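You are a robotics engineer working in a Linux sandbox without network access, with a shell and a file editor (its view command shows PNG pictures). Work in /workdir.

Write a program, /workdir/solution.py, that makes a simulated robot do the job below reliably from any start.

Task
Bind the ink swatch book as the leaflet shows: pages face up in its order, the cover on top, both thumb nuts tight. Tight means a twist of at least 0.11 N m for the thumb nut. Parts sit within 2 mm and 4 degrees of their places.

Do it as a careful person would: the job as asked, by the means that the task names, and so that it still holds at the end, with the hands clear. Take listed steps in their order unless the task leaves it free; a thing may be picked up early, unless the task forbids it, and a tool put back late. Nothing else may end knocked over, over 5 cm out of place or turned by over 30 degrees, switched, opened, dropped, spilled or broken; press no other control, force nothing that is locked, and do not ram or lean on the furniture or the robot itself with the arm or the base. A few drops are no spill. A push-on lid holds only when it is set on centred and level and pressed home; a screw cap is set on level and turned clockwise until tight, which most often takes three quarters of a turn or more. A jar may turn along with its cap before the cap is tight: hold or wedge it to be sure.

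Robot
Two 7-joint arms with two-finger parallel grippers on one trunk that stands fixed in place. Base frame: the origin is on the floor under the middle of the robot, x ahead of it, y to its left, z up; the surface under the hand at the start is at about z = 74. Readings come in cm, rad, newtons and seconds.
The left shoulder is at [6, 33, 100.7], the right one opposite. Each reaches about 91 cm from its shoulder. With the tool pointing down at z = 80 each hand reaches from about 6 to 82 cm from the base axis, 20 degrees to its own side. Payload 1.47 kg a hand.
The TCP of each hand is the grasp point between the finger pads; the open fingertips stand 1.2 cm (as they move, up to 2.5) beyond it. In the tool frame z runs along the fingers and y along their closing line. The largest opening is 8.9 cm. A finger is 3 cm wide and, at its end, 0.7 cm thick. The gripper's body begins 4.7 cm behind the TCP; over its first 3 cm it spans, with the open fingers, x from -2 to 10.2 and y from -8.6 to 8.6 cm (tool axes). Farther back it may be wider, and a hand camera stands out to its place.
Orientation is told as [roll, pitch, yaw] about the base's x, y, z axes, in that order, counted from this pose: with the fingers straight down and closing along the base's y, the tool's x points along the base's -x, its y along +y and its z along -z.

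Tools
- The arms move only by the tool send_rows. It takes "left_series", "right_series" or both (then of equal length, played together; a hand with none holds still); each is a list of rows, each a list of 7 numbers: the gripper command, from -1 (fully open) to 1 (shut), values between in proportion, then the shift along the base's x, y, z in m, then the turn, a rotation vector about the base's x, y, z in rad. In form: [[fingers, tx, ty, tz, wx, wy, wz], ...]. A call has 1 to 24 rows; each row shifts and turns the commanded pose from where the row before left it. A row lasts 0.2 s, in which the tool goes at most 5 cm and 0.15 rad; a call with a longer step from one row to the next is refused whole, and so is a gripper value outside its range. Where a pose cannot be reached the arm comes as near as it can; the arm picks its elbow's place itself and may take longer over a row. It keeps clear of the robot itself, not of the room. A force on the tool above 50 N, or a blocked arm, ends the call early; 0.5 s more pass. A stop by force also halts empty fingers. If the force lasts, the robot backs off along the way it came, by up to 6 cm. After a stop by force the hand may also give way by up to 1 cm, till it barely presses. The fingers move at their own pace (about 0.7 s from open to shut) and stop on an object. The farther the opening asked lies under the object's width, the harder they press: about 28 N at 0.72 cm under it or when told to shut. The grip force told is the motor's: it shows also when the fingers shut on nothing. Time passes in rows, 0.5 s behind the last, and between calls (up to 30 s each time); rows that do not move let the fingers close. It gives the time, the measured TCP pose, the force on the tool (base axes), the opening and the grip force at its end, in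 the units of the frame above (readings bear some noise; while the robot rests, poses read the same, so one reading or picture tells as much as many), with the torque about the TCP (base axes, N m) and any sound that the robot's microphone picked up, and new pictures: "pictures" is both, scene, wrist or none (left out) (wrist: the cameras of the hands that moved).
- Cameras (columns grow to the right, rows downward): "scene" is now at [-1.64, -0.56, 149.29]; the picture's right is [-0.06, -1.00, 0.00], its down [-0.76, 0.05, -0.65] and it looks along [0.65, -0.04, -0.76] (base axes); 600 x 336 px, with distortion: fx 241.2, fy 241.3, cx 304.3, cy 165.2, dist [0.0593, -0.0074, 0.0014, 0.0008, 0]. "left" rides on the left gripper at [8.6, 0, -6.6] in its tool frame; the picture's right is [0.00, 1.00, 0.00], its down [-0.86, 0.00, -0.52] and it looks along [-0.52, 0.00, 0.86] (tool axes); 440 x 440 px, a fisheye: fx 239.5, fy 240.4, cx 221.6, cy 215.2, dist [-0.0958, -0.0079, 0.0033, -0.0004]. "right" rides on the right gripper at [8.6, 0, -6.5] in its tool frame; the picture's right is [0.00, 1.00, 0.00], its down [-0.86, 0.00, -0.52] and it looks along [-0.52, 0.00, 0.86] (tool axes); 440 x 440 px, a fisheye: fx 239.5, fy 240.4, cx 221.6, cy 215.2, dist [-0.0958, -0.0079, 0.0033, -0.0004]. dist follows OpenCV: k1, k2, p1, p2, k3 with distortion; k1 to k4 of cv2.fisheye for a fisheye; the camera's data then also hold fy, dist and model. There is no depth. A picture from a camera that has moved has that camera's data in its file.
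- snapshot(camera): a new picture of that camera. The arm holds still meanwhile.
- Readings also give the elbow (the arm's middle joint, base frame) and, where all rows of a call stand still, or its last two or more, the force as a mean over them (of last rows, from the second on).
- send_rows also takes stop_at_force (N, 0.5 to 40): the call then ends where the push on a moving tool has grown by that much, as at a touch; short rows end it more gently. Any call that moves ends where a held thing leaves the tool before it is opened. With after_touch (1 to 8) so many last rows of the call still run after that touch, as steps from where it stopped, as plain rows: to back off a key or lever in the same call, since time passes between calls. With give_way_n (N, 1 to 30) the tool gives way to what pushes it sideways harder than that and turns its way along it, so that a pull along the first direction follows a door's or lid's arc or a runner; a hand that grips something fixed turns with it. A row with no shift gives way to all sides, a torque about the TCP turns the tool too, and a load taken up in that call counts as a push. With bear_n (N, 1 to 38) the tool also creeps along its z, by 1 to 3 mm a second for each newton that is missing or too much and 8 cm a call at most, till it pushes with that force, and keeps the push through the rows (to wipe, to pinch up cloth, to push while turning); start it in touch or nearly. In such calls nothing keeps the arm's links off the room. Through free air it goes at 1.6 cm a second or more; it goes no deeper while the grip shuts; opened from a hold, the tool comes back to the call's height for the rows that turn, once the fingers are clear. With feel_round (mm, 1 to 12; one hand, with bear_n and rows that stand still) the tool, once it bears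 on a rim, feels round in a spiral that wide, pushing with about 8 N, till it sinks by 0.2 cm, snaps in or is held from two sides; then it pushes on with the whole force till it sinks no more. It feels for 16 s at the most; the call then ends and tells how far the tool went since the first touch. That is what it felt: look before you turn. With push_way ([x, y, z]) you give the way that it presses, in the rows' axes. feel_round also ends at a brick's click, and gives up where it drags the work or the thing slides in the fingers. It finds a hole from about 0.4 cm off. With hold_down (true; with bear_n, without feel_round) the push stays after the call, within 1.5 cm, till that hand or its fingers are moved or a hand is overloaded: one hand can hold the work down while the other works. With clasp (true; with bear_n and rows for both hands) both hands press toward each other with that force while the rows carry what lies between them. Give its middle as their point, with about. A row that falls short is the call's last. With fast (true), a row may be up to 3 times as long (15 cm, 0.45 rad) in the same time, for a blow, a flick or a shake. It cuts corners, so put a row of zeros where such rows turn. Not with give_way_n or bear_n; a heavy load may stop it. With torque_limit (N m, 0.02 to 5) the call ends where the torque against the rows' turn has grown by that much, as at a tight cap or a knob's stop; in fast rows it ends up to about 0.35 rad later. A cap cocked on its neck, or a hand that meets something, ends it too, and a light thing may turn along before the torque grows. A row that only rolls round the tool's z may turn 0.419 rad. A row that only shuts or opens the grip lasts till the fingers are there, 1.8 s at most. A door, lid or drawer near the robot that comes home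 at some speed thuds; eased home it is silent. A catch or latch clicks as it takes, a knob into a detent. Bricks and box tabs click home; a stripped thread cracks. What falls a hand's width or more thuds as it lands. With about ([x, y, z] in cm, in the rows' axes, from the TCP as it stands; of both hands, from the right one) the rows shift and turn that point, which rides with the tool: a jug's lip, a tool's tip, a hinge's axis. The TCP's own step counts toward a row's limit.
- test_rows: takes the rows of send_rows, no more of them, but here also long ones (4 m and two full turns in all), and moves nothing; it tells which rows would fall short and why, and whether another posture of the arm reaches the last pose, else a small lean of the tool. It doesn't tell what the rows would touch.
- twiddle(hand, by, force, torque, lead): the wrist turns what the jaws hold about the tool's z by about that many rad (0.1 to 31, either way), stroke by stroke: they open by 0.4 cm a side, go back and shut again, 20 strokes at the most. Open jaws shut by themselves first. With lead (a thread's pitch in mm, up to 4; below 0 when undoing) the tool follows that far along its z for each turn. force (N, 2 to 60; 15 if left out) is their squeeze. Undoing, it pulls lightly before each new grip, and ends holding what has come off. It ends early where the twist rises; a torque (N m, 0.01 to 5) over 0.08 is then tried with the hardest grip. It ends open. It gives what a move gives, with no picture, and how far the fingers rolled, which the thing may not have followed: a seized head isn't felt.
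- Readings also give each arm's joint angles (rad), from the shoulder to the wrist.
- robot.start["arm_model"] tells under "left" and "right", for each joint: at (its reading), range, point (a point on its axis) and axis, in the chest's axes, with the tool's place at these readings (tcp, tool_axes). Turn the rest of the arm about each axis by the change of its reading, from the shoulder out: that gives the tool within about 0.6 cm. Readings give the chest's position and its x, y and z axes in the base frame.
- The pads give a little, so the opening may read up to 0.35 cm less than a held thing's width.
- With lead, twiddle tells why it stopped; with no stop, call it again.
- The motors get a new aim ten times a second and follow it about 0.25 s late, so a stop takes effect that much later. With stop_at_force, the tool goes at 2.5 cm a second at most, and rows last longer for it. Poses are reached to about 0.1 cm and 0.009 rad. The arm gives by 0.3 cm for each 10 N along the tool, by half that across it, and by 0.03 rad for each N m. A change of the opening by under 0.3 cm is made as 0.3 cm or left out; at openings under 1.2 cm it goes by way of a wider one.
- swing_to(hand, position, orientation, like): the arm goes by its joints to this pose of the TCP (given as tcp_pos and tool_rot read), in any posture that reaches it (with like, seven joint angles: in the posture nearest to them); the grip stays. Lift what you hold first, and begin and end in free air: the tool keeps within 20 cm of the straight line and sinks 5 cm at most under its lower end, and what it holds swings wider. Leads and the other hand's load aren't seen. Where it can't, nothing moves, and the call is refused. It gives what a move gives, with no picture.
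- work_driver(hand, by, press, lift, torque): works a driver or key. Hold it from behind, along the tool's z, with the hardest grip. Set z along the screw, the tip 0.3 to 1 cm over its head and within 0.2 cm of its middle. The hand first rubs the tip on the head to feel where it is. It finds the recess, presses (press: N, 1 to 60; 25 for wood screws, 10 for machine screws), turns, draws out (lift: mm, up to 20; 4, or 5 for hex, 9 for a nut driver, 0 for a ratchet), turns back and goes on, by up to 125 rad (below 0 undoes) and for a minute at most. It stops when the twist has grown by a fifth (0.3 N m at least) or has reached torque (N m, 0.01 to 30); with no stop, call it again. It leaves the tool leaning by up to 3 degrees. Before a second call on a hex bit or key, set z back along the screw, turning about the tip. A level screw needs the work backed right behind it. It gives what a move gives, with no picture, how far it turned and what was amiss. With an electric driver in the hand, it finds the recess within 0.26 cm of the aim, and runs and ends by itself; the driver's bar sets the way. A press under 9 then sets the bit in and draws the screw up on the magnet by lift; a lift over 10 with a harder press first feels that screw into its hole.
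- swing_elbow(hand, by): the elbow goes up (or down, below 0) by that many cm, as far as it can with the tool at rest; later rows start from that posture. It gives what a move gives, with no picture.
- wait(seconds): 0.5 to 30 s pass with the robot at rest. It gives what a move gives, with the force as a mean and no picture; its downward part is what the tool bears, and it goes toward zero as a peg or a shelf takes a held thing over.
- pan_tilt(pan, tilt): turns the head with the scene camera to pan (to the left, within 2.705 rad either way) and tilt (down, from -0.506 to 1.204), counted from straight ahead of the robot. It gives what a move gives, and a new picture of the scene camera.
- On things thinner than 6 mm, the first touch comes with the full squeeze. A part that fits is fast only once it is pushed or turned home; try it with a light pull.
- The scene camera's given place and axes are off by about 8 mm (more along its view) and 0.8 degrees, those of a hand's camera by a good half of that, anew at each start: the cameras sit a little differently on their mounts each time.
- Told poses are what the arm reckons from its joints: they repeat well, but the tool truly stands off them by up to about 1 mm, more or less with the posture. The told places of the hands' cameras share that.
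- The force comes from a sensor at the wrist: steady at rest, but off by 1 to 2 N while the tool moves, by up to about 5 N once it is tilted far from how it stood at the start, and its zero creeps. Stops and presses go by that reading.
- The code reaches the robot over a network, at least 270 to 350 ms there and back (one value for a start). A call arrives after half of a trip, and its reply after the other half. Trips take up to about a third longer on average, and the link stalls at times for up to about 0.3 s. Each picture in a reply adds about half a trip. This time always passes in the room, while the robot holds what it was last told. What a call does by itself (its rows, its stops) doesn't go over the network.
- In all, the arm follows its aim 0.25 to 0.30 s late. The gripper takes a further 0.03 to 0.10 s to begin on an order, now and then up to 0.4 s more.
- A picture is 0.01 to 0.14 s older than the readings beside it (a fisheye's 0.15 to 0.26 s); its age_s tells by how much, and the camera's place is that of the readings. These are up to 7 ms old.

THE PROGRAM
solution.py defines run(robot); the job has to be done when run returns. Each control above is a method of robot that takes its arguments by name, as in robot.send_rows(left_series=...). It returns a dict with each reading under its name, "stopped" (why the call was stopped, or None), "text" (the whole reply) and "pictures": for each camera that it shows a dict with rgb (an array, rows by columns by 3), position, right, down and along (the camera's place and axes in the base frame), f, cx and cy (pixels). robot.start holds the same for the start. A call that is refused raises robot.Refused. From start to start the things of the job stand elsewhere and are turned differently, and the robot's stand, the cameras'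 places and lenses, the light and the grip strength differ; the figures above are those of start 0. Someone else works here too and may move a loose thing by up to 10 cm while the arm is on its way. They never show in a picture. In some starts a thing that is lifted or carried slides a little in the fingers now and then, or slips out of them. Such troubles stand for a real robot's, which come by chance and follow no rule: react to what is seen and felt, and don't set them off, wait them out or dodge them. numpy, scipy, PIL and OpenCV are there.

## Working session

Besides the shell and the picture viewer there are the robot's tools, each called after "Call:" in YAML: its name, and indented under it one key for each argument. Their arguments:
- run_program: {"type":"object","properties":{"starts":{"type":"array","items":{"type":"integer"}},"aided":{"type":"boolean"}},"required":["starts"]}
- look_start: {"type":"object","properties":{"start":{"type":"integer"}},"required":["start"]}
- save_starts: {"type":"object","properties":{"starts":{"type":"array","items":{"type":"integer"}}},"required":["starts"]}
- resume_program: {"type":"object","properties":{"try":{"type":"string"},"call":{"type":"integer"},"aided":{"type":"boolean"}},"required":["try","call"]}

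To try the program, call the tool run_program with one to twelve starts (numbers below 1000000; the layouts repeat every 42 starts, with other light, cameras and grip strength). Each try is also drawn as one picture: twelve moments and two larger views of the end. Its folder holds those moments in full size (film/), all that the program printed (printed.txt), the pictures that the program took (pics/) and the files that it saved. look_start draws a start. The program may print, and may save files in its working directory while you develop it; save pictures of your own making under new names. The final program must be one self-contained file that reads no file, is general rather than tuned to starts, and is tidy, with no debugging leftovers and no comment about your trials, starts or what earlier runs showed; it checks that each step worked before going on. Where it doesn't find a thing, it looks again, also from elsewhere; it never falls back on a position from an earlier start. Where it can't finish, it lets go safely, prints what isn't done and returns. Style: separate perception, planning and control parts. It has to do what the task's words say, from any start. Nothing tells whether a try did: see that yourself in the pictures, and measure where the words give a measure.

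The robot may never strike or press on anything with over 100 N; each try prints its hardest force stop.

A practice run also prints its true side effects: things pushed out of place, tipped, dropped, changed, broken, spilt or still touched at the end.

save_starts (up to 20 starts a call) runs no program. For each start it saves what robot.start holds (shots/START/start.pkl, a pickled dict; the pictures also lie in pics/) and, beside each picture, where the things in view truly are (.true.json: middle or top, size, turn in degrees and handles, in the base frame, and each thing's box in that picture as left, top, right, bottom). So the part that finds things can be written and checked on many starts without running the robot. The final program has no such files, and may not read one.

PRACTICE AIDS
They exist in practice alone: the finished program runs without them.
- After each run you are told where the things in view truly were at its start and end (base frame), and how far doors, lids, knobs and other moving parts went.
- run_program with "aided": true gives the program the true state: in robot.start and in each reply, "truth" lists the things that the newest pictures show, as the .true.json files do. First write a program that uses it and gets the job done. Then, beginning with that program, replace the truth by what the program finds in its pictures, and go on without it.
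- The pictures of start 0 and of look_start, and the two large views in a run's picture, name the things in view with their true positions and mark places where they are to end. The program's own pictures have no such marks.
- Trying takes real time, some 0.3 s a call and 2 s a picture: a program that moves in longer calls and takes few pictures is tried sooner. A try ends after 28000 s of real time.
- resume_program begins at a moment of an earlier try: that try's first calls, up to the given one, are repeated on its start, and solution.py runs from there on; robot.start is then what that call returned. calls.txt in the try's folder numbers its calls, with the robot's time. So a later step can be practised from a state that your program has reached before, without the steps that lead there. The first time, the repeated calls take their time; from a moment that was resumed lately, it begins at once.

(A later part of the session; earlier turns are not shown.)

```bash
cd /workdir/dev; cat src/a_head.py src/e_arm.py
```

```text
"""Binds the ink swatch book: pages and cover onto the posts, then both thumb nuts tight.

Lengths are in cm and angles in rad. Poses are 4 x 4 matrices in board axes unless said otherwise.
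The file has five parts: known shapes, perception, planning, control and the job.
"""
from collections import namedtuple
from contextlib import suppress
from copy import copy
from functools import lru_cache
from itertools import permutations, product

import cv2
import numpy as np
from scipy.ndimage import gaussian_filter1d
from scipy.optimize import least_squares
from scipy.spatial.transform import Rotation

# =============================================================================
# Known shapes and geometry
# =============================================================================

Rect = namedtuple("Rect", "x depth length")  # middle along x, size along x, size along y
Sheet = namedtuple("Sheet", "name outline label")

# Board axes: the origin is the middle of the top of the wooden frame round the
# binding plate, x points to the book's spine. A sheet's axes lie likewise on its top.
FRAME = Rect(0, 8.2, 15.7)
POCKET = Rect(0, 5.8, 13.3)
BOARD = Rect(-1.95, 28.0, 54.0)
MAT = Rect(-1.95, 27.2, 53.2)
TABLE_Z, BOARD_Z, MAT_Z, RISER_Z, POST_TIP_Z = -1.2, -0.45, -0.3, 0.5, 2.1
POST_X, POST_Y = 1.55, 4.6
POSTS = {"left": np.array([POST_X, POST_Y, 0]), "right": np.array([POST_X, -POST_Y, 0])}

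# Leaflet axes: the origin is the middle of its foot, x runs up its face.
LEAFLET = Rect(15.5, 31.0, 42.0)
LEAFLET_SLOPE = 1.05
STRIPES_AT, STRIPE_WIDTH = np.array([3.0, -13.3, 0]), 0.6

SHEET_THICKNESS, HOLE_INSET, HOLE_RADIUS = 0.23, 1.3, 0.28
PAGES = [Sheet(name, Rect(0, depth, 13.2), Rect(-0.6, depth - 2.4, 12.0))
         for name, depth in (("green", 5.4), ("gold", 4.8), ("red", 4.2), ("blue", 3.6))]
COVER = Sheet("cover", Rect(0, 3.0, 13.2), Rect(0, 1.8, 6.0))

# Nut axes: the origin is the middle of its head, z points away from its collar.
NUT_RADIUS, NUT_HEAD, COLLAR_RADIUS, NUT_FOOT = 1.025, 0.8, 0.7, 0.7
NUT_OUTLINE = Rect(0, 2 * NUT_RADIUS, 2 * NUT_RADIUS)
THREAD_TOP_Z, THREAD_PITCH = 1.7, 0.09

# Colours once a picture has been balanced on the mat.
COLOURS = {
    "mat": (62, 82, 105), "table": (92, 105, 116), "wood": (122, 113, 86), "plate": (37, 40, 43),
    "paper": (159, 174, 181), "green": (50, 82, 65), "gold": (140, 126, 62), "red": (103, 42, 44),
    "blue": (48, 73, 129), "cover": (113, 98, 72),
}

TABLE_GUESS = 74.0
FULL_OPENING, FINGER_WIDTH = 8.87, 3.0
X, Y, Z = np.eye(3)
TOOL_DOWN = np.diag([-1.0, 1.0, -1.0])


class Trouble(Exception):
    """A step did not work out."""


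class Stuck(Trouble):
    """An arm did not get where it was sent."""


def rotation(vector):
    return Rotation.from_rotvec(vector).as_matrix()


def rotation_vector(matrix):
    return Rotation.from_matrix(matrix).as_rotvec()


def pose_of(position=(0, 0, 0), axes=np.eye(3)):
    pose = np.eye(4)
    pose[:3, :3], pose[:3, 3] = axes, position
    return pose


def nudge(six):
    """The pose made of a shift and a rotation vector."""
    return pose_of(six[:3], rotation(six[3:]))


def shifted(pose, shift):
    return pose_of(shift) @ pose


def inverse(pose):
    return np.linalg.inv(pose)


def carry(pose, points):
    """Points given in the axes of a pose, in the axes that the pose is given in."""
    return np.asarray(points, float) @ pose[:3, :3].T + pose[:3, 3]


def unit(vectors):
    return vectors / (np.linalg.norm(vectors, axis=-1, keepdims=True) + 1e-12)


def bearing(vector):
    return np.arctan2(vector[1], vector[0])


def yaw_of(pose):
    return bearing(pose[:3, 0])


def tilt_of(pose):
    return np.arccos(np.clip(pose[2, 2], -1, 1))


def difference(a, b):
    """The shift and the turn that lead from pose b to pose a."""
    return a[:3, 3] - b[:3, 3], rotation_vector(a[:3, :3] @ b[:3, :3].T)


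def gap(a, b):
    """Distance and angle between two poses."""
    return np.linalg.norm(difference(a, b), axis=1)


def grown(rect, margin):
    return Rect(rect.x, rect.depth + 2 * margin, rect.length + 2 * margin)


def outside(rect, points):
    """How far points lie outside a rectangle (below 0: inside)."""
    return np.maximum(np.abs(points[..., 0] - rect.x) - rect.depth / 2, np.abs(points[..., 1]) - rect.length / 2)


def lattice(xs, ys, z=0.0):
    x, y = np.meshgrid(xs, ys, indexing="ij")
    return np.stack([x, y, np.full_like(x, z, dtype=float)], -1)


def circle(count):
    angles = np.arange(count) * 2 * np.pi / count
    return np.stack([np.cos(angles), np.sin(angles), 0 * angles], -1)


def holes_of(sheet):
    return np.array([[sheet.outline.depth / 2 - HOLE_INSET, y, 0] for y in (POST_Y, -POST_Y)])


def tool_axes(yaw, lean=0.0, roll=0.0):
    """The tool pointing down, leant about its closing line (camera up) and rolled across that."""
    return rotation(yaw * Z) @ rotation(lean * Y) @ rotation(roll * X) @ TOOL_DOWN


def tip_depth(opening):
    """How far the fingertips stand beyond the TCP; they swing on 5.5 cm links."""
    return np.sqrt(5.5 ** 2 - (opening / 2 - 0.9) ** 2) - 3.0


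def gripper_boxes(opening):
    """Corners of boxes round the fingers and the body, in tool axes."""
    half, tip = opening / 2, tip_depth(opening)
    finger = [((-1.0, 1.0), (half, half + 0.7), (tip - 2.0, tip)),
              ((-1.6, 1.6), (half, half + 0.7), (tip - 4.5, tip - 1.2)),
              ((-1.2, 1.2), (half, half + 1.4), (tip - 4.5, tip - 1.7)),
              ((-1.8, 1.8), (half, half + 2.2), (tip - 7.0, tip - 3.6)),
              ((-1.5, 1.5), (half, half + 4.4), (tip - 7.0, tip - 5.0))]
    boxes = [np.array(list(product(*box))) * [1, side, 1] for box in finger for side in (1, -1)]
    return boxes + [np.array(list(product((-2, 3.8), np.linspace(-5.5, 5.5, 9), (-6.0, -4.5))))]


@lru_cache(maxsize=64)
def hand_points(opening):
    """Points on the fingers, the body, the camera and the wrist, in tool axes."""
    half, tip = opening / 2, tip_depth(opening)
    sections = [(1.5, 0.7, 0.0), (1.5, 0.7, 1.2), (1.5, 1.4, 1.9), (1.8, 2.2, 3.6), (1.8, 4.4, 5.0)]
    fingers = [lattice(np.linspace(-wide, wide, 5), side * (half + np.linspace(0, thick, 3)), tip - back)
               for wide, thick, back in sections for side in (1, -1)]
    body = [lattice(np.linspace(-2, 4, 4), np.linspace(-6, 6, 7), -4.5),
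            lattice(np.linspace(4, 11, 5), np.linspace(-2.5, 2.5, 3), -4.5),
            lattice([12.0], [-2.5, 2.5], -8.0)]
    wrist = [6 * circle(8) - back * Z for back in (9, 15, 21, 28)]
    return np.concatenate([part.reshape(-1, 3) for part in fingers + body + wrist])


# =============================================================================
# Control
# =============================================================================

class Arm:
    """One arm with its gripper and camera. Each arm has its own estimate of where the board is."""

    HOME_POSTURE = [0.2, 0.3, 0, 1.7, 0, 1.1, -2.55]

    def __init__(self, robot, name):
        self.robot, self.name = robot, name
        self.side = 1 if name == "left" else -1
        self.reading = robot.start
        self.board, self.mount = pose_of((60, 0, TABLE_GUESS - TABLE_Z)), np.eye(4)
        self.grip, self.aim = FULL_OPENING, self.measured

    def read(self, key):
        return np.asarray(self.reading[f"{self.name}_{key}"])

    @property
    def measured(self):
        """The tool's pose in the base frame."""
        return pose_of(self.read("tcp_pos"), Rotation.from_euler("xyz", self.read("tool_rot")).as_matrix() @ TOOL_DOWN)

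    @property
    def tool(self):
        return inverse(self.board) @ self.measured

    @property
    def target(self):
        return inverse(self.board) @ self.aim

    @property
    def opening(self):
        return float(self.read("opening"))

    @property
    def twist(self):
        return float(self.read("wrist_torque")[2])

    @property
    def wrist_folded(self):
        return self.read("joint angles")[5] < 0.2 or abs(self.read("joint angles")[4]) > 1.6

    @property
    def reach(self):
        return Reach(carry(inverse(self.board), (6, 33 * self.side, 100.7)))

    def track_aim(self, gain=1.0):
        """Rows count from the commanded pose, which is not told: it is estimated from where the tool arrives."""
        shift, turn = difference(self.measured, self.aim)
        self.aim = pose_of(self.aim[:3, 3] + gain * shift, rotation(gain * turn) @ self.aim[:3, :3])

    def call(self, control, **arguments):
        try:
            self.reading = getattr(self.robot, control)(**arguments)
        except self.robot.Refused as refusal:
            self.track_aim()
            raise Stuck(f"the {self.name} arm refused to move") from refusal

    def send(self, steps, **options):
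        """Plays steps (shift and turn in the base frame); gives the reason if they were stopped."""
        fingers = float(np.clip(1 - 2 * self.grip / FULL_OPENING, -1, 1))
        rows = [[fingers, *map(float, shift / 100), *map(float, turn)] for shift, turn in steps]
        for first in range(0, len(rows), 24):
            self.call("send_rows", **{f"{self.name}_series": rows[first:first + 24]}, **options)
            if self.reading["stopped"]:
                trace("stopped", self.name, self.reading["stopped"][30:62], self.reading["stopped"][-22:], self.tool[:3, 3], self.read("ft_force"))  # dev
                self.track_aim()
                return self.reading["stopped"]
        return None

    def follow(self, poses, pace=4.0, spin=0.14, **options):
        """Moves through poses, by at most `pace` and `spin` a row; gives the reason if it was stopped."""
        steps = []
        for pose in poses:
            shift, turn = difference(self.board @ pose, self.aim)
            count = int(np.ceil(max(np.linalg.norm(shift) / pace, np.linalg.norm(turn) / spin, 0.1)))
            steps += [(shift / count, turn / count)] * count
            self.aim = self.board @ pose
        return self.send(steps, **options)

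    def move(self, *poses, **options):
        """Moves through free air and comes to rest."""
        stopped = self.follow(poses + poses[-1:], **options)
        if stopped and "left the tool" in stopped:
            raise Trouble("a part has slipped from the fingers")
        if stopped or np.any(gap(self.measured, self.aim) > (0.7, 0.06)):
            trace("short", self.name, gap(self.measured, self.aim), self.read("joint angles"), self.target[:3, 3], [l for l in self.reading["text"].split("\n") if "reach" in l])  # dev
            self.track_aim()
            raise Stuck(f"the {self.name} hand did not arrive")
        self.track_aim(0.4)

    def rise(self, height, **options):
        self.move(shifted(self.target, height * Z), **options)

    def lower(self, pose, force, pace=0.25):
        """Moves slowly to a pose; tells whether it met something on the way."""
        return self.follow([pose], pace=pace, stop_at_force=force) is not None

    def travel(self, goal, layout):
        """Rises to free air and goes to the free air nearest to a pose."""
        self.move(*route(self.target, goal, max(self.grip, self.opening), self.reach, layout))

    def set_fingers(self, width):
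        if width != self.grip:
            self.grip = width
            self.send([(np.zeros(3), np.zeros(3))] * 2)

    def take(self, width, squeeze):
        """Shuts the fingers on a thing of this width and checks that it is there."""
        self.set_fingers(width - squeeze)
        trace("take", self.name, width, self.opening, self.read("gripper_force"), self.read("ft_force"))  # dev
        if not self.holds(width):
            raise Trouble("the fingers missed")

    def holds(self, width):
        return self.read("gripper_force") > 2 and abs(self.opening - width) < 0.45

    def rest(self):
        self.call("wait", seconds=0.5)

    def look(self):
        picture = self.robot.snapshot(camera=self.name)["pictures"][self.name]
        view = View(picture, self.board, self.mount, self.tool, self.opening)
        view.balance_on_mat()
        self.robot.note("look", self.name, self.board, self.mount, self.tool, self.opening)  # dev
        return view

    def swing_home(self):
        """Goes high over the arm's own side of the table, with the elbow up and the wrist unwound."""
        self.call("swing_to", hand=self.name, position=[48, 24 * self.side, 100],
                  orientation=[0, 0, 0.4 * self.side], like=self.HOME_POSTURE)
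        self.track_aim()

    def unwind(self):
        """Goes up from the table and home, to get out of an awkward posture."""
        self.follow([shifted(self.target, 8 * Z + 4 * self.reach.inward(self.target[:3, 3]))], pace=2)
        self.swing_home()

    def park(self, layout):
        """Goes out of the other hand's way."""
        place = carry(inverse(self.board), (52, 42 * self.side, 97))
        self.travel(self.reach.tool_at(np.r_[place, 0, 0, self.reach.wrist(self.target).clip(-2, 2)]), layout)
```

```bash
cd /workdir/dev; cat src/d_plan.py src/c_nut.py
```

```text
# =============================================================================
# Planning
# =============================================================================

TRAVEL_Z = POST_TIP_Z + 1.2  # the fingertips' height on the way
SHEET_BITE, LEAST_BITE = 0.65, 0.27  # how far the fingertips reach under a sheet's face
SHEET_PLAY, NUT_OPENING = 1.2, 3.3  # how much wider than a sheet, and how wide for a nut, the fingers open


class Reach:
    """The poses that one arm can give its tool.

    The wrist angle is 0 with the camera on the side away from the shoulder."""

    SPAN, WRIST_OFFSET, WRIST_LENGTH, WRIST_RANGE = 64.0, 7.6, 24.7, 2.65

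    def __init__(self, shoulder):
        self.shoulder = shoulder

    def slack(self, tool):
        x, y, z = (self.shoulder - tool[:3, 3]) @ tool[:3, :3]
        return self.SPAN - np.hypot(np.hypot(x, y) - self.WRIST_OFFSET, z + self.WRIST_LENGTH)

    def inward(self, place):
        return unit((self.shoulder - place) * [1, 1, 0])

    def yaw_for(self, place, wrist):
        return bearing(self.inward(place)) + wrist

    def coordinates(self, tool):
        """Position, tilt about x and y, and wrist angle."""
        axes = tool[:3, :3] @ TOOL_DOWN
        yaw = np.arctan2(axes[1, 0] - axes[0, 1], axes[0, 0] + axes[1, 1])
        wrist = (yaw - self.yaw_for(tool[:3, 3], 0) + np.pi) % (2 * np.pi) - np.pi
        return np.r_[tool[:3, 3], rotation_vector(axes @ rotation(-yaw * Z))[:2], wrist]

    def tool_at(self, coordinates):
        place, tilt = coordinates[:3], np.r_[coordinates[3:5], 0]
        return pose_of(place, rotation(tilt) @ tool_axes(self.yaw_for(place, coordinates[5])))

    def wrist(self, tool):
        return self.coordinates(tool)[5]

    def allows(self, tool):
        return self.slack(tool) > 0.4 and abs(self.wrist(tool)) < self.WRIST_RANGE


class Layout:
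    """What is known to lie where."""

    def __init__(self):
        self.leaflet = pose_of((15, 0, TABLE_Z), rotation(-LEAFLET_SLOPE * Y))
        self.sheets = {}  # the poses of loose sheets
        self.risers = {}  # the tops of the risers that they lay on at first
        self.nuts = []  # the places of loose nuts
        self.bound = []  # the sheets on the posts, from the bottom up
        self.capped = []  # the names of the posts that carry a nut
        self.mishaps = 0  # how often the present step has failed
        self.dice = np.random.default_rng(0)

    def whim(self):
        """A random cost that grows with the mishaps, so that a failed plan is not just repeated."""
        return 0.1 * self.mishaps * self.dice.random()

    def place_of(self, sheet):
        level = self.bound.index(sheet) if sheet in self.bound else len(self.bound)
        return pose_of((POST_X + HOLE_INSET - sheet.outline.depth / 2, 0, (level + 1) * SHEET_THICKNESS))

    def without(self, sheet):
        rest = copy(self)
        rest.sheets = {other: pose for other, pose in self.sheets.items() if other != sheet}
        return rest

    def book(self):
        return [(self.place_of(sheet), sheet.outline) for sheet in self.bound]

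    def tops(self):
        """The upper faces (pose, outline) of everything on the table."""
        tops = [(pose_of(BOARD_Z * Z), BOARD), (pose_of(MAT_Z * Z), MAT), (np.eye(4), FRAME), *self.book(),
                (shifted(self.leaflet, -1.3 * X), grown(LEAFLET, 1.0))]
        tops += [(pose_of(post + POST_TIP_Z * Z), Rect(0, 0.6, 0.6)) for post in POSTS.values()]
        tops += [(pose_of(POSTS[name] + POST_TIP_Z * Z), NUT_OUTLINE) for name in self.capped]
        tops += [(pose, sheet.outline) for sheet, pose in self.sheets.items()]
        tops += [(pose, grown(sheet.outline, -0.7)) for sheet, pose in self.risers.items()]
        return tops + [(pose_of(place + NUT_RADIUS * Z), NUT_OUTLINE) for place in self.nuts]

    def drawings(self):
        """The flat things (pose, outline) that show parts which are not there."""
        return [(shifted(self.leaflet, -X), grown(LEAFLET, 1.0))]

    def not_nuts(self):
        """The flat things on which nothing counts as a loose nut."""
        screens = self.drawings() + ([] if COVER in self.bound else self.book())
        screens += [(pose_of(POSTS[name] + THREAD_TOP_Z * Z), grown(NUT_OUTLINE, 0.6)) for name in self.capped]
        return screens + [(pose, grown(sheet.outline, 0.4)) for sheet, pose in self.sheets.items()]

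    def floor(self, points, margin=0.2):
        """The height of whatever stands under or over these points."""
        heights = np.full(points.shape[:-1], TABLE_Z)
        for pose, outline in self.tops():
            offsets = points - pose[:3, 3]
            offsets[..., 2] = -offsets[..., :2] @ pose[:2, 2] / pose[2, 2]
            covered = outside(outline, offsets @ pose[:3, :3]) < margin
            heights[covered] = np.maximum(heights, pose[2, 3] + offsets[..., 2])[covered]
        return heights

    def headroom(self, tool, *openings):
        """How far the hand could sink before it meets something."""
        points = carry(tool, np.concatenate([hand_points(opening) for opening in openings]))
        return np.min(points[:, 2] - self.floor(points))

    def free_spots(self, room, near):
        """Points of the mat with this rectangle of bare mat round them, the nearest first."""
        spots = lattice(np.arange(-13, 10.0), np.arange(-24, 25.0), MAT_Z).reshape(-1, 3)
        probes = lattice(np.linspace(-1, 1, 9) * room.depth / 2, np.linspace(-1, 1, 11) * room.length / 2)
        bare = np.all(np.abs(self.floor(spots[:, None] + probes.reshape(-1, 3)) - MAT_Z) < 0.01, 1)
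        return sorted(spots[bare], key=lambda spot: np.linalg.norm(spot - near))


def levelled(pose, height):
    return pose_of((*pose[:2, 3], height), rotation(yaw_of(pose) * Z))


def flattened(pose):
    """A sheet's measured pose without a slight slope across its width, which pictures tell poorly."""
    slope = pose[2, 0] if abs(pose[2, 0]) < 0.1 else 0.0
    return pose @ pose_of(axes=rotation(slope * Y))


def settled_sheet(pose):
    """A sheet's measured pose, made exact where it lies flat on the risers, the mat or the table."""
    for support in (RISER_Z, MAT_Z, TABLE_Z):
        if abs(pose[2, 3] - support - SHEET_THICKNESS) < 0.3 and abs(pose[2, 0]) < 0.1 and abs(pose[2, 1]) < 0.02:
            return levelled(pose, support + SHEET_THICKNESS)
    return pose


def settled_nut(pose, layout):
    """A nut's measured pose, made exact where it stands on its collar or lies on its face."""
    floor = np.median(layout.floor(pose[:3, 3] + 0.5 * circle(7), margin=0))
    for axes, height in ((np.eye(3), NUT_FOOT), (rotation(np.pi * X), NUT_HEAD / 2)):
        if pose[:3, 2] @ axes[:, 2] > np.cos(0.25):
            resting = abs(pose[2, 3] - floor - height) < 0.4
            return pose_of((*pose[:2, 3], floor + height if resting else pose[2, 3]), axes)
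    return pose


def in_free_air(tool, opening, reach, layout):
    """A tool pose raised to travel height and drawn in till it is in reach and clear of everything."""
    tool = shifted(tool, max(0.0, TRAVEL_Z - carry(tool, hand_points(opening))[:, 2].min()) * Z)
    for _ in range(150):
        if reach.slack(tool) >= 0 and layout.headroom(tool, opening) > 0.8:
            return tool
        tool = shifted(tool, 0.25 * reach.inward(tool[:3, 3]))
    raise Trouble("there is no free way for the hand")


def route(start, goal, opening, reach, layout):
    """Poses in free air from over one pose to over another, turning the way that the wrist can."""
    first, last = reach.coordinates(start), reach.coordinates(goal)
    count = 2 + int(max(np.linalg.norm((last - first)[:3]) / 3.5, np.linalg.norm((last - first)[3:]) / 0.4))
    return [in_free_air(reach.tool_at(via), opening, reach, layout) for via in np.linspace(first, last, count)]


def pinch(tips, axes, width):
    """The tool pose that has the middle of its fingertips at this point."""
    return pose_of(tips - tip_depth(width) * axes[:, 2], axes)


def sheet_hold(sheet, start, goal, reach, layout):
    """The handiest hold (cost, tool pose in the sheet's axes) to take a sheet from one pose to another; or None."""
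    depth = sheet.outline.depth
    inner = np.sign(reach.inward(goal[:3, 3]) @ goal[:3, 1])
    choices = product((0, 1.5, -1.5, 3, -3, 4, -4), 0.1 * np.arange(-2, 5), 0.04 * np.arange(-3, 4), (1, -1))
    ranked = sorted((0.01 * offset ** 2 + abs(lean) + 3 * abs(roll) + 0.25 * (way != inner) + layout.whim(),
                     offset, lean, roll, way) for offset, lean, roll, way in choices)
    for cost, offset, lean, roll, way in ranked:
        hold = pinch(np.array([0, offset, -SHEET_BITE]), tool_axes(way * np.pi / 2, lean, roll), depth)
        if reach.allows(start @ hold) and reach.allows(goal @ hold):
            room = layout.headroom(start @ hold, depth, depth + SHEET_PLAY)
            bite = SHEET_BITE + (-abs(roll) * depth if roll else abs(lean) * FINGER_WIDTH) / 2
            rise = np.clip(0.15 - room, 0, bite - LEAST_BITE)
            if room + rise > -0.1:
                return cost, shifted(hold, rise * Z)
    return None


def plan_sheet_move(sheet, start, reaches, layout):
    """Which hand takes a sheet where, and how: to its place, or first to where the other hand can take over."""
    def best_move(source, goal):
        holds = {hand: sheet_hold(sheet, source, goal, reach, layout) for hand, reach in reaches.items()}
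        hands = sorted((hand for hand in holds if holds[hand]),
                       key=lambda hand: holds[hand][0] - 0.005 * reaches[hand].slack(source @ holds[hand][1]))
        return (hands[0], holds[hands[0]][1], goal) if hands else None

    place = layout.place_of(sheet)
    direct = best_move(start, place)
    if direct:
        return direct
    middle = np.mean([reach.shoulder for reach in reaches.values()], 0) * Y - 10 * X
    for spot in layout.free_spots(grown(sheet.outline, 1.6), middle)[:12]:
        relay = pose_of(spot + SHEET_THICKNESS * Z)
        if best_move(relay, place) and best_move(start, relay):
            return best_move(start, relay)
    raise Trouble(f"neither hand can take the {sheet.name} sheet")


def plan_setting_aside(tool, load, reach, layout):
    """The tool pose that sets a held thing of this outline down on bare mat, turned as it is."""
    for spot in layout.free_spots(grown(load, 2.0), tool[:3, 3]):
        goal = pose_of(spot + tip_depth(load.depth) * Z, tool[:3, :3])
        if reach.slack(goal) > 1:
            return goal
    return tool


def nut_hold(centre, yaw, lean, bite=0.4, offset=0.0):
    """The tool pose that holds the nut at this place by its rim."""
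    axes = tool_axes(yaw, lean)
    return pinch(centre + axes @ [offset, 0, bite], axes, 2 * NUT_RADIUS)


def stroke_yaws(post, lean, reach):
    """The tool's yaws, in clockwise order, at which it reaches a nut on this post with this lean."""
    yaws = reach.yaw_for(post, np.arange(2.4, -2.41, -0.1))
    return [yaw for yaw in yaws if reach.allows(nut_hold(post + POST_TIP_Z * Z, yaw, lean))]


def turning_lean(post, reach):
    """The least lean with which a hand can make good strokes on this post; infinite if there is none."""
    return next((lean for lean in (0, 0.15, 0.3, 0.45, 0.6) if len(stroke_yaws(post, lean, reach)) > 18), np.inf)


def nut_grasps(nut, leans, offsets, reach, layout):
    """The ways (cost, lean, tool pose) in which a hand can take a nut by its rim."""
    centre, axis = nut[:3, 3], nut[:3, 2]
    flat = abs(axis[2]) > 0.9
    yaws = np.arange(24) * np.pi / 12 + (0 if flat else bearing(axis))
    pinches = sorted((abs(offset) + 3 * (0.6 - bite) ** 2, offset, bite)
                     for offset, bite in product(offsets, (0.6, 0.4, 0.2, 0.0)))
    for yaw, lean in product(yaws, leans):
        askew = abs(tool_axes(yaw)[:, 1] @ axis)
        if askew > 0.27 or not reach.allows(nut_hold(centre, yaw, lean)):
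            continue
        for weakness, offset, bite in pinches:
            tool = nut_hold(centre, yaw, lean, bite, offset)
            if layout.headroom(tool, 2 * NUT_RADIUS, NUT_OPENING) > 0.15:
                cramped = layout.headroom(tool, NUT_OPENING + 1.2) < 0
                cost = (weakness + 2 * askew + 0.5 * abs(lean) + 0.2 * cramped
                        + 0.03 * abs(reach.wrist(tool) - 1.5) + layout.whim())
                yield cost, lean, tool
                break


def plan_nut_to_post(nut, post, reach, layout):
    """The handiest grasp with which a hand takes an upright nut and starts it on a post; or None."""
    lean = turning_lean(post, reach)
    if nut[2, 2] < 0.999 or lean > 0.3:
        return None
    return min(nut_grasps(nut, [lean], [0], reach, layout), key=lambda grasp: grasp[0], default=None)


def plan_righting(nut, reach, layout):
    """How to take a nut and with what lean to set it down so that it falls upright, or else on its rim; or None."""
    options = []
    offsets = np.arange(-0.9, 1.0, 0.3)
    for cost, _, tool in nut_grasps(nut, np.arange(-0.45, 0.7, 0.15), offsets, reach, layout):
        axis, held = nut[:3, 2] @ tool[:3, :3], carry(inverse(tool), nut[:3, 3])
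        for release in np.arange(-0.3, 1.25, 0.15):
            tilt = np.arccos(np.clip((tool_axes(0, release) @ axis)[2], -1, 1))
            shortfall = 3 * np.clip(tilt - 0.45, 0, 0.6) + 6 * max(0, tilt - 1.8)
            fall = FINGER_WIDTH / 2 * abs(np.sin(release)) + held[0] * np.sin(release)
            options.append((cost + 0.3 * (fall + abs(release) + tilt) + shortfall, tool, release))
    return min(options, key=lambda option: option[0], default=None)


def plan_staging(nut, tool, lean, hand, reaches, layout):
    """The tool pose that sets a held nut down on bare mat where both hands reach it."""
    reach, held = reaches[hand], carry(inverse(tool), nut[:3, 3])
    wrist = reach.wrist(tool)
    sideways = np.copysign(1.3, wrist) * np.array([1, -1])  # a deep lean outward would fold the wrist over
    wrists = sideways if lean > 0.4 else [wrist.clip(-2.3, 2.3)]
    for spot, wrist in product(layout.free_spots(Rect(0, 8.0, 8.0), nut[:3, 3]), wrists):
        if all(other.slack(nut_hold(spot, 0, 0)) > 2 for other in reaches.values()):
            axes = tool_axes(reach.yaw_for(spot, wrist), lean)
            upright = abs((axes @ tool[:3, :3].T @ nut[:3, 2])[2])
            goal = pose_of(spot + (1.15 - 0.35 * upright ** 2) * Z - axes @ held, axes)
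            room = layout.headroom(goal, 2 * NUT_RADIUS, NUT_OPENING)
            if reach.allows(goal) and room > -1.5:
                return shifted(goal, max(0.0, 0.1 - room) * Z)
    raise Trouble("there is no room on the mat for a nut")

# ---- Thumb nuts

def brassiness(view, rgb):
    """From 0 to 1, how much pixels look like brass: yellower than wood or card, or glaring in all but blue."""
    redness, blueness, _ = np.moveaxis(tint(rgb), -1, 0)
    red, green, blue = np.moveaxis(rgb / view.gain, -1, 0)
    glare = (red > 240) & (green > 232) & (blue < green - 16)
    return np.maximum(np.clip((-0.33 - blueness) / 0.2, 0, 1) * (redness < 0.6), glare)


def spot_nuts(views, screens):
    """Rough places of the nuts that the pictures show, each from the nearest picture."""
    steps = np.arange(-11, 12) * SurfaceMap.CELL
    radii = np.linalg.norm(lattice(steps, steps), axis=-1)
    disc, ring = radii < 0.9, np.abs(radii - 2.3) < 0.4
    sightings = []
    for view in views:
        surface = SurfaceMap([view], (BOARD.x, 0, 0), (32, 45), screens)
        share = cv2.filter2D(brassiness(view, surface.rgb) * surface.seen, -1, disc / disc.sum() - ring / ring.sum())
        count, labels = cv2.connectedComponents((share > 0.55).astype(np.uint8))
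        blobs = (surface.points[labels == k] for k in range(1, count))
        sightings += [(np.linalg.norm(blob.mean(0) - view.pose[:3, 3]), blob.mean(0))
                      for blob in blobs if len(blob) > 8 and np.ptp(blob, axis=0).max() < 4]
    places = []
    for _, place in sorted(sightings, key=lambda sighting: sighting[0]):
        if all(np.linalg.norm(place - other) > 2 for other in places):
            places.append(place)
    return places


class NutPatch:
    """The part of a picture round a nut, to compare with the silhouette of a pose."""

    HEAD = np.concatenate([NUT_RADIUS * circle(16) + side * NUT_HEAD / 2 * Z for side in (1, -1)])
    COLLAR = np.concatenate([COLLAR_RADIUS * circle(12) - depth * Z for depth in (0, NUT_FOOT)])
    FACES = ((1, NUT_HEAD / 2), (-1, NUT_FOOT))
    RIM_LOSS = 0.7  # pixels of the rim that blur into the background

    def __init__(self, view, place, radius):
        half = int(radius * view.focal[0] / np.linalg.norm(place - view.pose[:3, 3]))
        steps = np.arange(-half, half + 1.0, 1.5)
        pixels = lattice(steps, steps)[..., :2] + view.project(place)
        rgb, seen = view.at(pixels)
        brass = brassiness(view, rgb) * seen
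        solid = cv2.morphologyEx(brass, cv2.MORPH_CLOSE, cv2.getStructuringElement(cv2.MORPH_ELLIPSE, (11, 11)))
        brightness = rgb[..., 0] / (np.median(rgb[..., 0][brass > 0.5]) if np.any(brass > 0.5) else 255)
        dark = np.clip((0.8 - brightness) / 0.5, 0, 1) * (cv2.erode(solid, np.ones((5, 5))) > 0.5)
        self.view, self.pixels = view, pixels[seen].astype(np.float32)
        self.brass, self.dark = np.maximum(brass, dark)[seen], dark[seen]

    def covered(self, points):
        hull = cv2.convexHull(self.view.project(points).astype(np.float32))[:, 0]
        normals = unit(np.roll(hull, -1, 0) - hull)[:, ::-1] * np.float32([1, -1])
        distance = (normals @ self.pixels.T - np.sum(normals * hull, 1)[:, None]).max(0)
        return np.clip(0.5 - (distance + self.RIM_LOSS) / 3, 0, 1)

    def silhouette(self, pose):
        return np.maximum(self.covered(carry(pose, self.HEAD)), self.covered(carry(pose, self.COLLAR)))

    def shows(self, pose):
        body = self.silhouette(pose)
        return body @ self.brass > max(60, 0.75 * body.sum())

    def misses(self, pose):
        eye = unit(carry(inverse(pose), self.view.pose[:3, 3]))
        side, height = self.FACES[int(eye[2] < 0)]
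        bore = self.covered(carry(pose, HOLE_RADIUS * circle(10) + side * height * Z)) * min(1, 2 * abs(eye[2]))
        return np.concatenate([self.silhouette(pose) - self.brass, bore - self.dark])


def fit_nut(patches, guess, leeway):
    """Refines a nut's pose; gives it and the mismatch as a share of the brass in sight."""
    def misses(trial):
        pose = guess @ nudge((trial - 1) * leeway)
        return np.concatenate([patch.misses(pose) for patch in patches] + [2 * (trial - 1)])

    result = least_squares(misses, np.ones(6), diff_step=0.01, max_nfev=12, ftol=1e-3)
    return guess @ nudge((result.x - 1) * leeway), 2 * result.cost / max(sum(p.brass.sum() for p in patches), 1)


def nut_patches(views, place, radius):
    return [patch for patch in (NutPatch(view, place, radius) for view in views) if patch.brass.sum() > 60]


def measure_nut(views, place):
    """The pose of the nut near a place, however it lies, from close pictures; or None."""
    patches = nut_patches(views, place, 2.6)
    if len(patches) < 2:
        return None
    place = fit_nut(patches, pose_of(place), np.array([1, 1, 1, 0, 0, 0]))[0][:3, 3]
    patches = nut_patches(views, place, 1.7)
    if len(patches) < 2:
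        return None
    tips = [0 * X, np.pi * X] + [angle * axis for angle in (0.8, 1.6) for axis in circle(6)] + list(2.4 * circle(3))
    leeway = np.array([1, 1, 1, 1, 1, 0])
    fits = [fit_nut(patches, pose_of(place, rotation(tip)), leeway) for tip in tips]
    pose, mismatch = min(fits, key=lambda fit: fit[1])
    return pose if mismatch < 0.35 else None


def track_nut(view, guess, leeway):
    """Where a nut is that can only have shifted from a guess, this freely along its axes; or None."""
    patch = NutPatch(view, guess[:3, 3], 1.9)
    pose, _ = fit_nut([patch], guess, np.r_[leeway, 0, 0, 0])
    trace("track_nut", pose[:3, 3] - guess[:3, 3], _, patch.silhouette(pose) @ patch.brass / max(1, patch.silhouette(pose).sum()))  # dev
    return pose[:3, 3] if patch.shows(pose) else None
```

```bash
cd /workdir/dev; wc -l /workdir/runs/017_start109/trace.txt; tail -n 90 /workdir/runs/017_start109/trace.txt | cut -c1-200; cat rec.py data.py show.py
```

```text
105 /workdir/runs/017_start109/trace.txt
97 195 sighting [ 0.496 -0.019  3.277] (([ 0.029, -0.027,  0.065]), ([0.007, 0.058, 0.   ])) [-0.004  0.023 -0.003]
100 200 sighting [0.469 0.029 1.667] (([0.007, 0.008, 0.021]), ([-0.021,  0.019, -0.002])) [ 0.035 -0.005  0.027]
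105 207 sighting [0.482 0.013 0.491] (([0.032, 0.013, 0.031]), ([ 0.004,  0.035, -0.001])) [0.009 0.026 0.019]
108 215 plan red left [ 4.301 18.008  0.73 ] [0.    3.236 1.706] [-0.    -0.1   -0.995] [0.75 0.   0.69]
115 227 take left 4.2 4.19 10.9 [-0.4  0.3  0.4]
119 232 sighting [0.787 0.078 3.17 ] (([-0.022,  0.047,  0.008]), ([-0.003,  0.033,  0.002])) [ 0.025 -0.004  0.014]
121 236 stopped left the force on the tool changed by  along as the tool got [0.872 3.148 3.9  ] [-0.5  0.5  0.4]
122 236 sighting [ 0.819 -0.049  2.219] (([-0.008, -0.017, -0.032]), ([0.002, 0.024, 0.002])) [ 0.02   0.041 -0.025]
124 238 sighting [0.714 0.029 2.668] (([ 0.007, -0.034, -0.023]), ([-0.   ,  0.031,  0.001])) [0.018 0.028 0.028]
127 242 sighting [0.711 0.036 1.602] (([0.007, 0.026, 0.004]), ([0.01 , 0.013, 0.   ])) [ 0.028  0.036 -0.03 ]
132 249 sighting [0.717 0.024 0.691] (([-0.033,  0.024,  0.001]), ([0.004, 0.052, 0.001])) [ 0.007  0.01  -0.038]
135 257 plan blue right [ -3.473 -18.025   0.73 ] [0.    0.    1.776] [ 0.  0. -1.] [1.05 0.   0.92]
142 269 take right 3.6 3.58 10.9 [ 0.  -0.1  0.1]
146 274 sighting [ 1.102 -0.029  3.398] (([0.029, 0.023, 0.186]), ([-0.031,  0.031,  0.001])) [0.014 0.002 0.021]
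149 279 sighting [ 1.056 -0.003  1.551] (([-0.011, -0.044, -0.059]), ([ 0.006,  0.043, -0.004])) [0.033 0.012 0.019]
154 286 sighting [1.051 0.035 1.045] (([0.001, 0.035, 0.125]), ([ 0.023,  0.106, -0.003])) [0.021 0.014 0.028]
157 294 plan cover left [-3.113 18.004  0.73 ] [0.    1.99  1.836] [-0.    -0.199 -0.98 ] [1.35 0.   1.15]
164 305 take left 3.0 3.01 11.2 [0.  0.4 0. ]
168 310 sighting [1.248 0.017 3.231] (([-0.044,  0.03 ,  0.037]), ([ 0.013,  0.043, -0.003])) [ 0.005  0.016 -0.03 ]
170 315 stopped left  the force on the tool changed b  along as the tool got [1.419 1.997 3.62 ] [-0.5  0.5  0.9]
171 315 sighting [1.357 0.034 1.833] (([-0.005, -0.012, -0.022]), ([-0.002,  0.038,  0.001])) [ 0.036  0.008 -0.017]
176 322 sighting [ 1.359 -0.014  1.217] (([ 0.009, -0.014,  0.067]), ([-0.013,  0.044, -0.005])) [ 0.019 -0.001  0.012]
176 322 CHECKPOINT
183 339 nut [-4.267 28.865 -0.424] [-0.006  0.051  0.999]
188 352 track_nut [ 0.019 -0.062  0.   ] 0.07 0.97388935
190 357 take left 2.05 2.05 21.8 [-0.5  0.6  0.2]
194 363 track_nut [0.122 0.148 0.   ] 0.151 0.98307383
196 367 stopped left  the force on the tool changed b  along as the tool got [1.325 4.407 4.99 ] [-0.3  0.5  0.2]
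196 367 set on [-0.011 -0.054 -0.007] [1.56  4.6   2.628] [-0.3  0.5  0.2]
198 369 track_nut [0.134 0.198 0.   ] 0.093 0.97392744
200 374 stopped left the force on the tool changed by  along as the tool got [-7.966  4.     4.99 ] [-0.2  0.4  0.2]
201 375 TROUBLE the nut has slipped
218 411 TROUBLE a nut is not where it was seen
225 425 nut [-13.21   -4.883   0.462] [-0.047  0.03   0.998]
229 433 track_nut [ 0.011 -0.06   0.   ] 0.088 0.91141367
230 436 stopped right  the force on the tool changed b  along as the tool got [-13.143  -5.19    3.289] [-0.1  0.1  0.7]
230 436 TROUBLE the fingers met something on the way down
239 456 nut [-13.215  -4.877   0.493] [-0.076  0.021  0.997]
243 464 track_nut [-0.031 -0.06   0.   ] 0.135 0.9113205
244 468 stopped right  the force on the tool changed b  along as the tool got [-13.223  -5.2     2.959] [-1.  -0.4  1.1]
245 469 take right 2.05 2.05 22.0 [ 1.6 -0.3  2.2]
249 475 track_nut [0.107 0.028 0.   ] 0.069 0.9217873
251 481 set on [-0.081 -0.008 -0.   ] [1.482 4.569 1.881] [-0.1 -0.2 -0.5]
253 483 track_nut [0.098 0.005 0.   ] 0.064 0.9245443
255 488 set on [-0.069  0.001  0.001] [1.463 4.576 1.85 ] [ 0.  -0.3 -0.4]
257 490 track_nut [0.113 0.023 0.   ] 0.06 0.93150884
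259 496 set on [-0.08  -0.002  0.001] [1.532 4.579 1.911] [ 0.3 -0.2 -0.2]
261 498 track_nut [0.052 0.007 0.   ] 0.061 0.9299133
263 504 set on [ 0.073 -0.     0.   ] [1.666 4.567 1.883] [ 0.   0.  -0.2]
265 506 track_nut [0.099 0.02  0.   ] 0.073 0.9183365
267 512 set on [-0.065  0.095 -0.   ] [1.461 4.666 1.83 ] [-0.1 -0.2 -0.2]
269 513 track_nut [0.1   0.031 0.   ] 0.067 0.9252266
271 519 set on [-0.167 -0.011 -0.   ] [1.413 4.576 1.87 ] [ 0.1 -0.3 -0.2]
273 521 track_nut [0.058 0.023 0.   ] 0.066 0.924303
275 527 set on [-0.059 -0.101  0.001] [1.488 4.55  1.853] [ 0.2 -0.1 -0.4]
277 530 stopped right  the force on the tool changed b  along as the tool got [-7.982  4.018  5.8  ] [-0.2 -0.3  0.3]
278 532 TROUBLE the nut does not go onto the post
295 572 nut [-5.826  4.305  0.168] [-0.039 -0.008 -0.999]
295 572 stage right [ 0.144 -0.039 -0.989] 2.354 [ 0.    -0.     2.499] 1.2 [-8.374  1.757  2.131]
299 581 track_nut [ 0.037 -0.044  0.   ] 0.543 0.9463407
301 585 take right 2.05 2.08 21.8 [0.3 0.1 0.1]
304 593 short right [0.816 0.013] [-0.489  1.246  0.937  1.522  0.377  0.946 -2.04 ] [-8.374  1.757  3.331] []
304 593 TROUBLE the right hand did not arrive
305 594 stopped right  the force on the tool changed b  along as the tool got [-8.148  1.638  3.99 ] [-0.2 -0.9  1.1]
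327 652 TROUBLE a nut is not where it was seen
338 674 survey left {} [([-7.177,  2.909,  0.   ]), ([-9.612,  5.231,  0.   ]), ([-11.601,   3.188,   0.   ])]
347 692 survey right {} [([-7.422,  2.833,  0.   ]), ([-9.612,  5.231,  0.   ]), ([-11.601,   3.188,   0.   ])]
363 736 TROUBLE a nut is not where it was seen
373 758 nut [-7.51   2.798  0.822] [ 0.974  0.089 -0.207]
373 758 stage right [-0.149 -0.014 -0.989] -0.422 [0.    0.    1.899] 1.2 [-10.156  -1.661   2.103]
378 774 track_nut [0.972 0.11  0.823] 0.273 0.9299182
378 774 TROUBLE the nut has moved
396 820 TROUBLE a nut is not where it was seen
412 856 TROUBLE a nut is not where it was seen
422 874 survey left {} [([-9.553,  4.75 ,  0.   ]), ([-7.984,  2.864,  0.   ]), ([-11.655,   2.585,   0.   ])]
431 893 survey right {} [([-7.998,  2.893,  0.   ]), ([-9.553,  4.75 ,  0.   ]), ([-11.655,   2.585,   0.   ])]
447 937 TROUBLE a nut is not where it was seen
464 979 nut [-7.446  2.833  0.845] [-0.935 -0.192 -0.297]
464 979 stage right [ 0.149 -0.009 -0.989] 2.565 [0.    0.    1.899] 1.2 [-8.435  6.323  2.404]
470 999 track_nut [-1.505  0.335  1.223] 0.537 0.8499157
470 999 TROUBLE the nut has moved
489 1050 TROUBLE a nut is not where it was seen
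505 1085 TROUBLE a nut is not where it was seen
515 1103 survey left {} [([-7.25 ,  2.875,  0.   ]), ([-9.681,  4.55 ,  0.   ]), ([-11.748,   2.514,   0.   ])]
524 1122 survey right {} [([-7.45,  2.75,  0.  ]), ([-9.681,  4.55 ,  0.   ]), ([-11.748,   2.514,   0.   ])]
539 1156 TROUBLE a nut is not where it was seen
556 1198 nut [-7.464  2.833  0.893] [-0.945 -0.196 -0.262]
556 1198 stage right [ 0.295 -0.017 -0.955] 2.565 [0.    0.    1.899] 1.2 [-8.435  6.323  2.404]
562 1215 track_nut [-1.843  0.532  1.228] 0.359 0.89621407
562 1215 TROUBLE the nut has moved


# ---- development only: recording proxy
import pickle as _pk, traceback as _tb
np.set_printoptions(precision=3, suppress=True, linewidth=250, legacy='1.25')
CAP = 1700
class _Rec:
    def __init__(s, robot):
        s._r = robot; s.start = robot.start; s.Refused = robot.Refused; s.log = [('start', {}, robot.start)]; s.notes = []; s.t = 0
    def __getattr__(s, name):
        def call(**kw):
            try: o = getattr(s._r, name)(**kw)
            except s.Refused as e:
                s.log.append((name, kw, {'refused': str(e)})); trace('REFUSED', e); raise
            s.t = o.get('time_s', s.t)
            s.log.append((name, kw, o))
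            if 'heard' in o['text'] or 'sound' in o['text']: trace('SOUND', [l for l in o['text'].split('\n') if 'heard' in l or 'sound' in l])
            if s.t > CAP: raise SystemExit
            return o
        return call
    def note(s, *a): s.notes.append((len(s.log) - 1,) + a)
    def save(s): _pk.dump((s.log, s.notes), open('log.pkl', 'wb'))
_R = None
def trace(*a):
    if _R is None: return
    with open('trace.txt', 'a') as f:
        print(len(_R.log) - 1, '%.0f' % _R.t, *[round(float(v), 3) if isinstance(v, float) else str(v).replace('array', '') for v in a], file=f)
def checkpoint(bench):
    L = bench.layout
    trace('CHECKPOINT')
    _pk.dump(dict(call=len(_R.log) - 1, arms={n: dict(board=a.board, mount=a.mount, grip=a.grip, aim=a.aim) for n, a in bench.arms.items()}, at_work=bench.at_work, leaflet=L.leaflet, nuts=L.nuts, capped=L.capped, risers={s.name: p for s, p in L.risers.items()}), open('state%d.pkl' % (len(_R.log) - 1), 'wb'))
_run = run
def run(robot):
    global _R
    _R = _Rec(robot)
    try: _run(_R)
    except BaseException: trace(_tb.format_exc()[-700:]); print('EXC')
    finally: _R.save()
import pickle,glob,numpy as np
np.set_printoptions(precision=3,suppress=True,linewidth=170)
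S8=[2,9,10,14,26,29,33,35,37,41,38,13]
def load(run,s): return pickle.load(open(f'/workdir/runs/{run:03d}_start{s}/log.pkl','rb'))
def shots(s,run=8):
    log,notes=load(run,s)
    return [dict(tag=n[1],hand=n[2],tool=n[3],pic=log[n[0]][2]['pictures'][n[2]],truth=log[n[0]][2]['truth']) for n in notes]
def views(s,h,tags):
    import sol
    cal=pickle.load(open('/workdir/dev/cal.pkl','rb'))
    if (s,h) not in cal: return [],None
    m,B=cal[s,h]; V=[]
    dz=75.2-B[2,3]; B=sol.shifted(B,[0,0,dz]); m=sol.shifted(m,-dz*np.array([0,-.52,.86]))
    for q in shots(s):
        if q['hand']==h and q['tag'] in tags:
            v=sol.View(q['pic'],B,m,sol.inverse(B)@q['tool'],8.87); v.balance_on_mat(); v.truth=q['truth']; v.tag=q['tag']; V.append(v)
    return V,B
import sys
from data import *; from mont import mont
from sol import *
def getviews(run,s):
    log,notes=load(run,s); V={}
    for n in notes:
        if n[1]!='look': continue
        V[n[0]]=n
    return log,V
def view(log,n):
    v=View(log[n[0]][2]['pictures'][n[2]],*n[3:7]); v.balance_on_mat(); v.board=n[3]; v.truth=log[n[0]][2].get('truth'); return v
if __name__=='__main__':
    run,s=int(sys.argv[1]),int(sys.argv[2]); log,V=getviews(run,s); ims=[]
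    for c in sys.argv[3].split(','):
        k=max(k for k in V if k<=int(c)); v=view(log,V[k]); im=(v.rgb*1.3).clip(0,255).astype(np.uint8).copy()
        cv2.putText(im,str(k),(5,20),0,.7,(255,255,0),2); ims.append(im)
    mont(ims,3,sc=float(sys.argv[4]) if len(sys.argv)>4 else 1)
```

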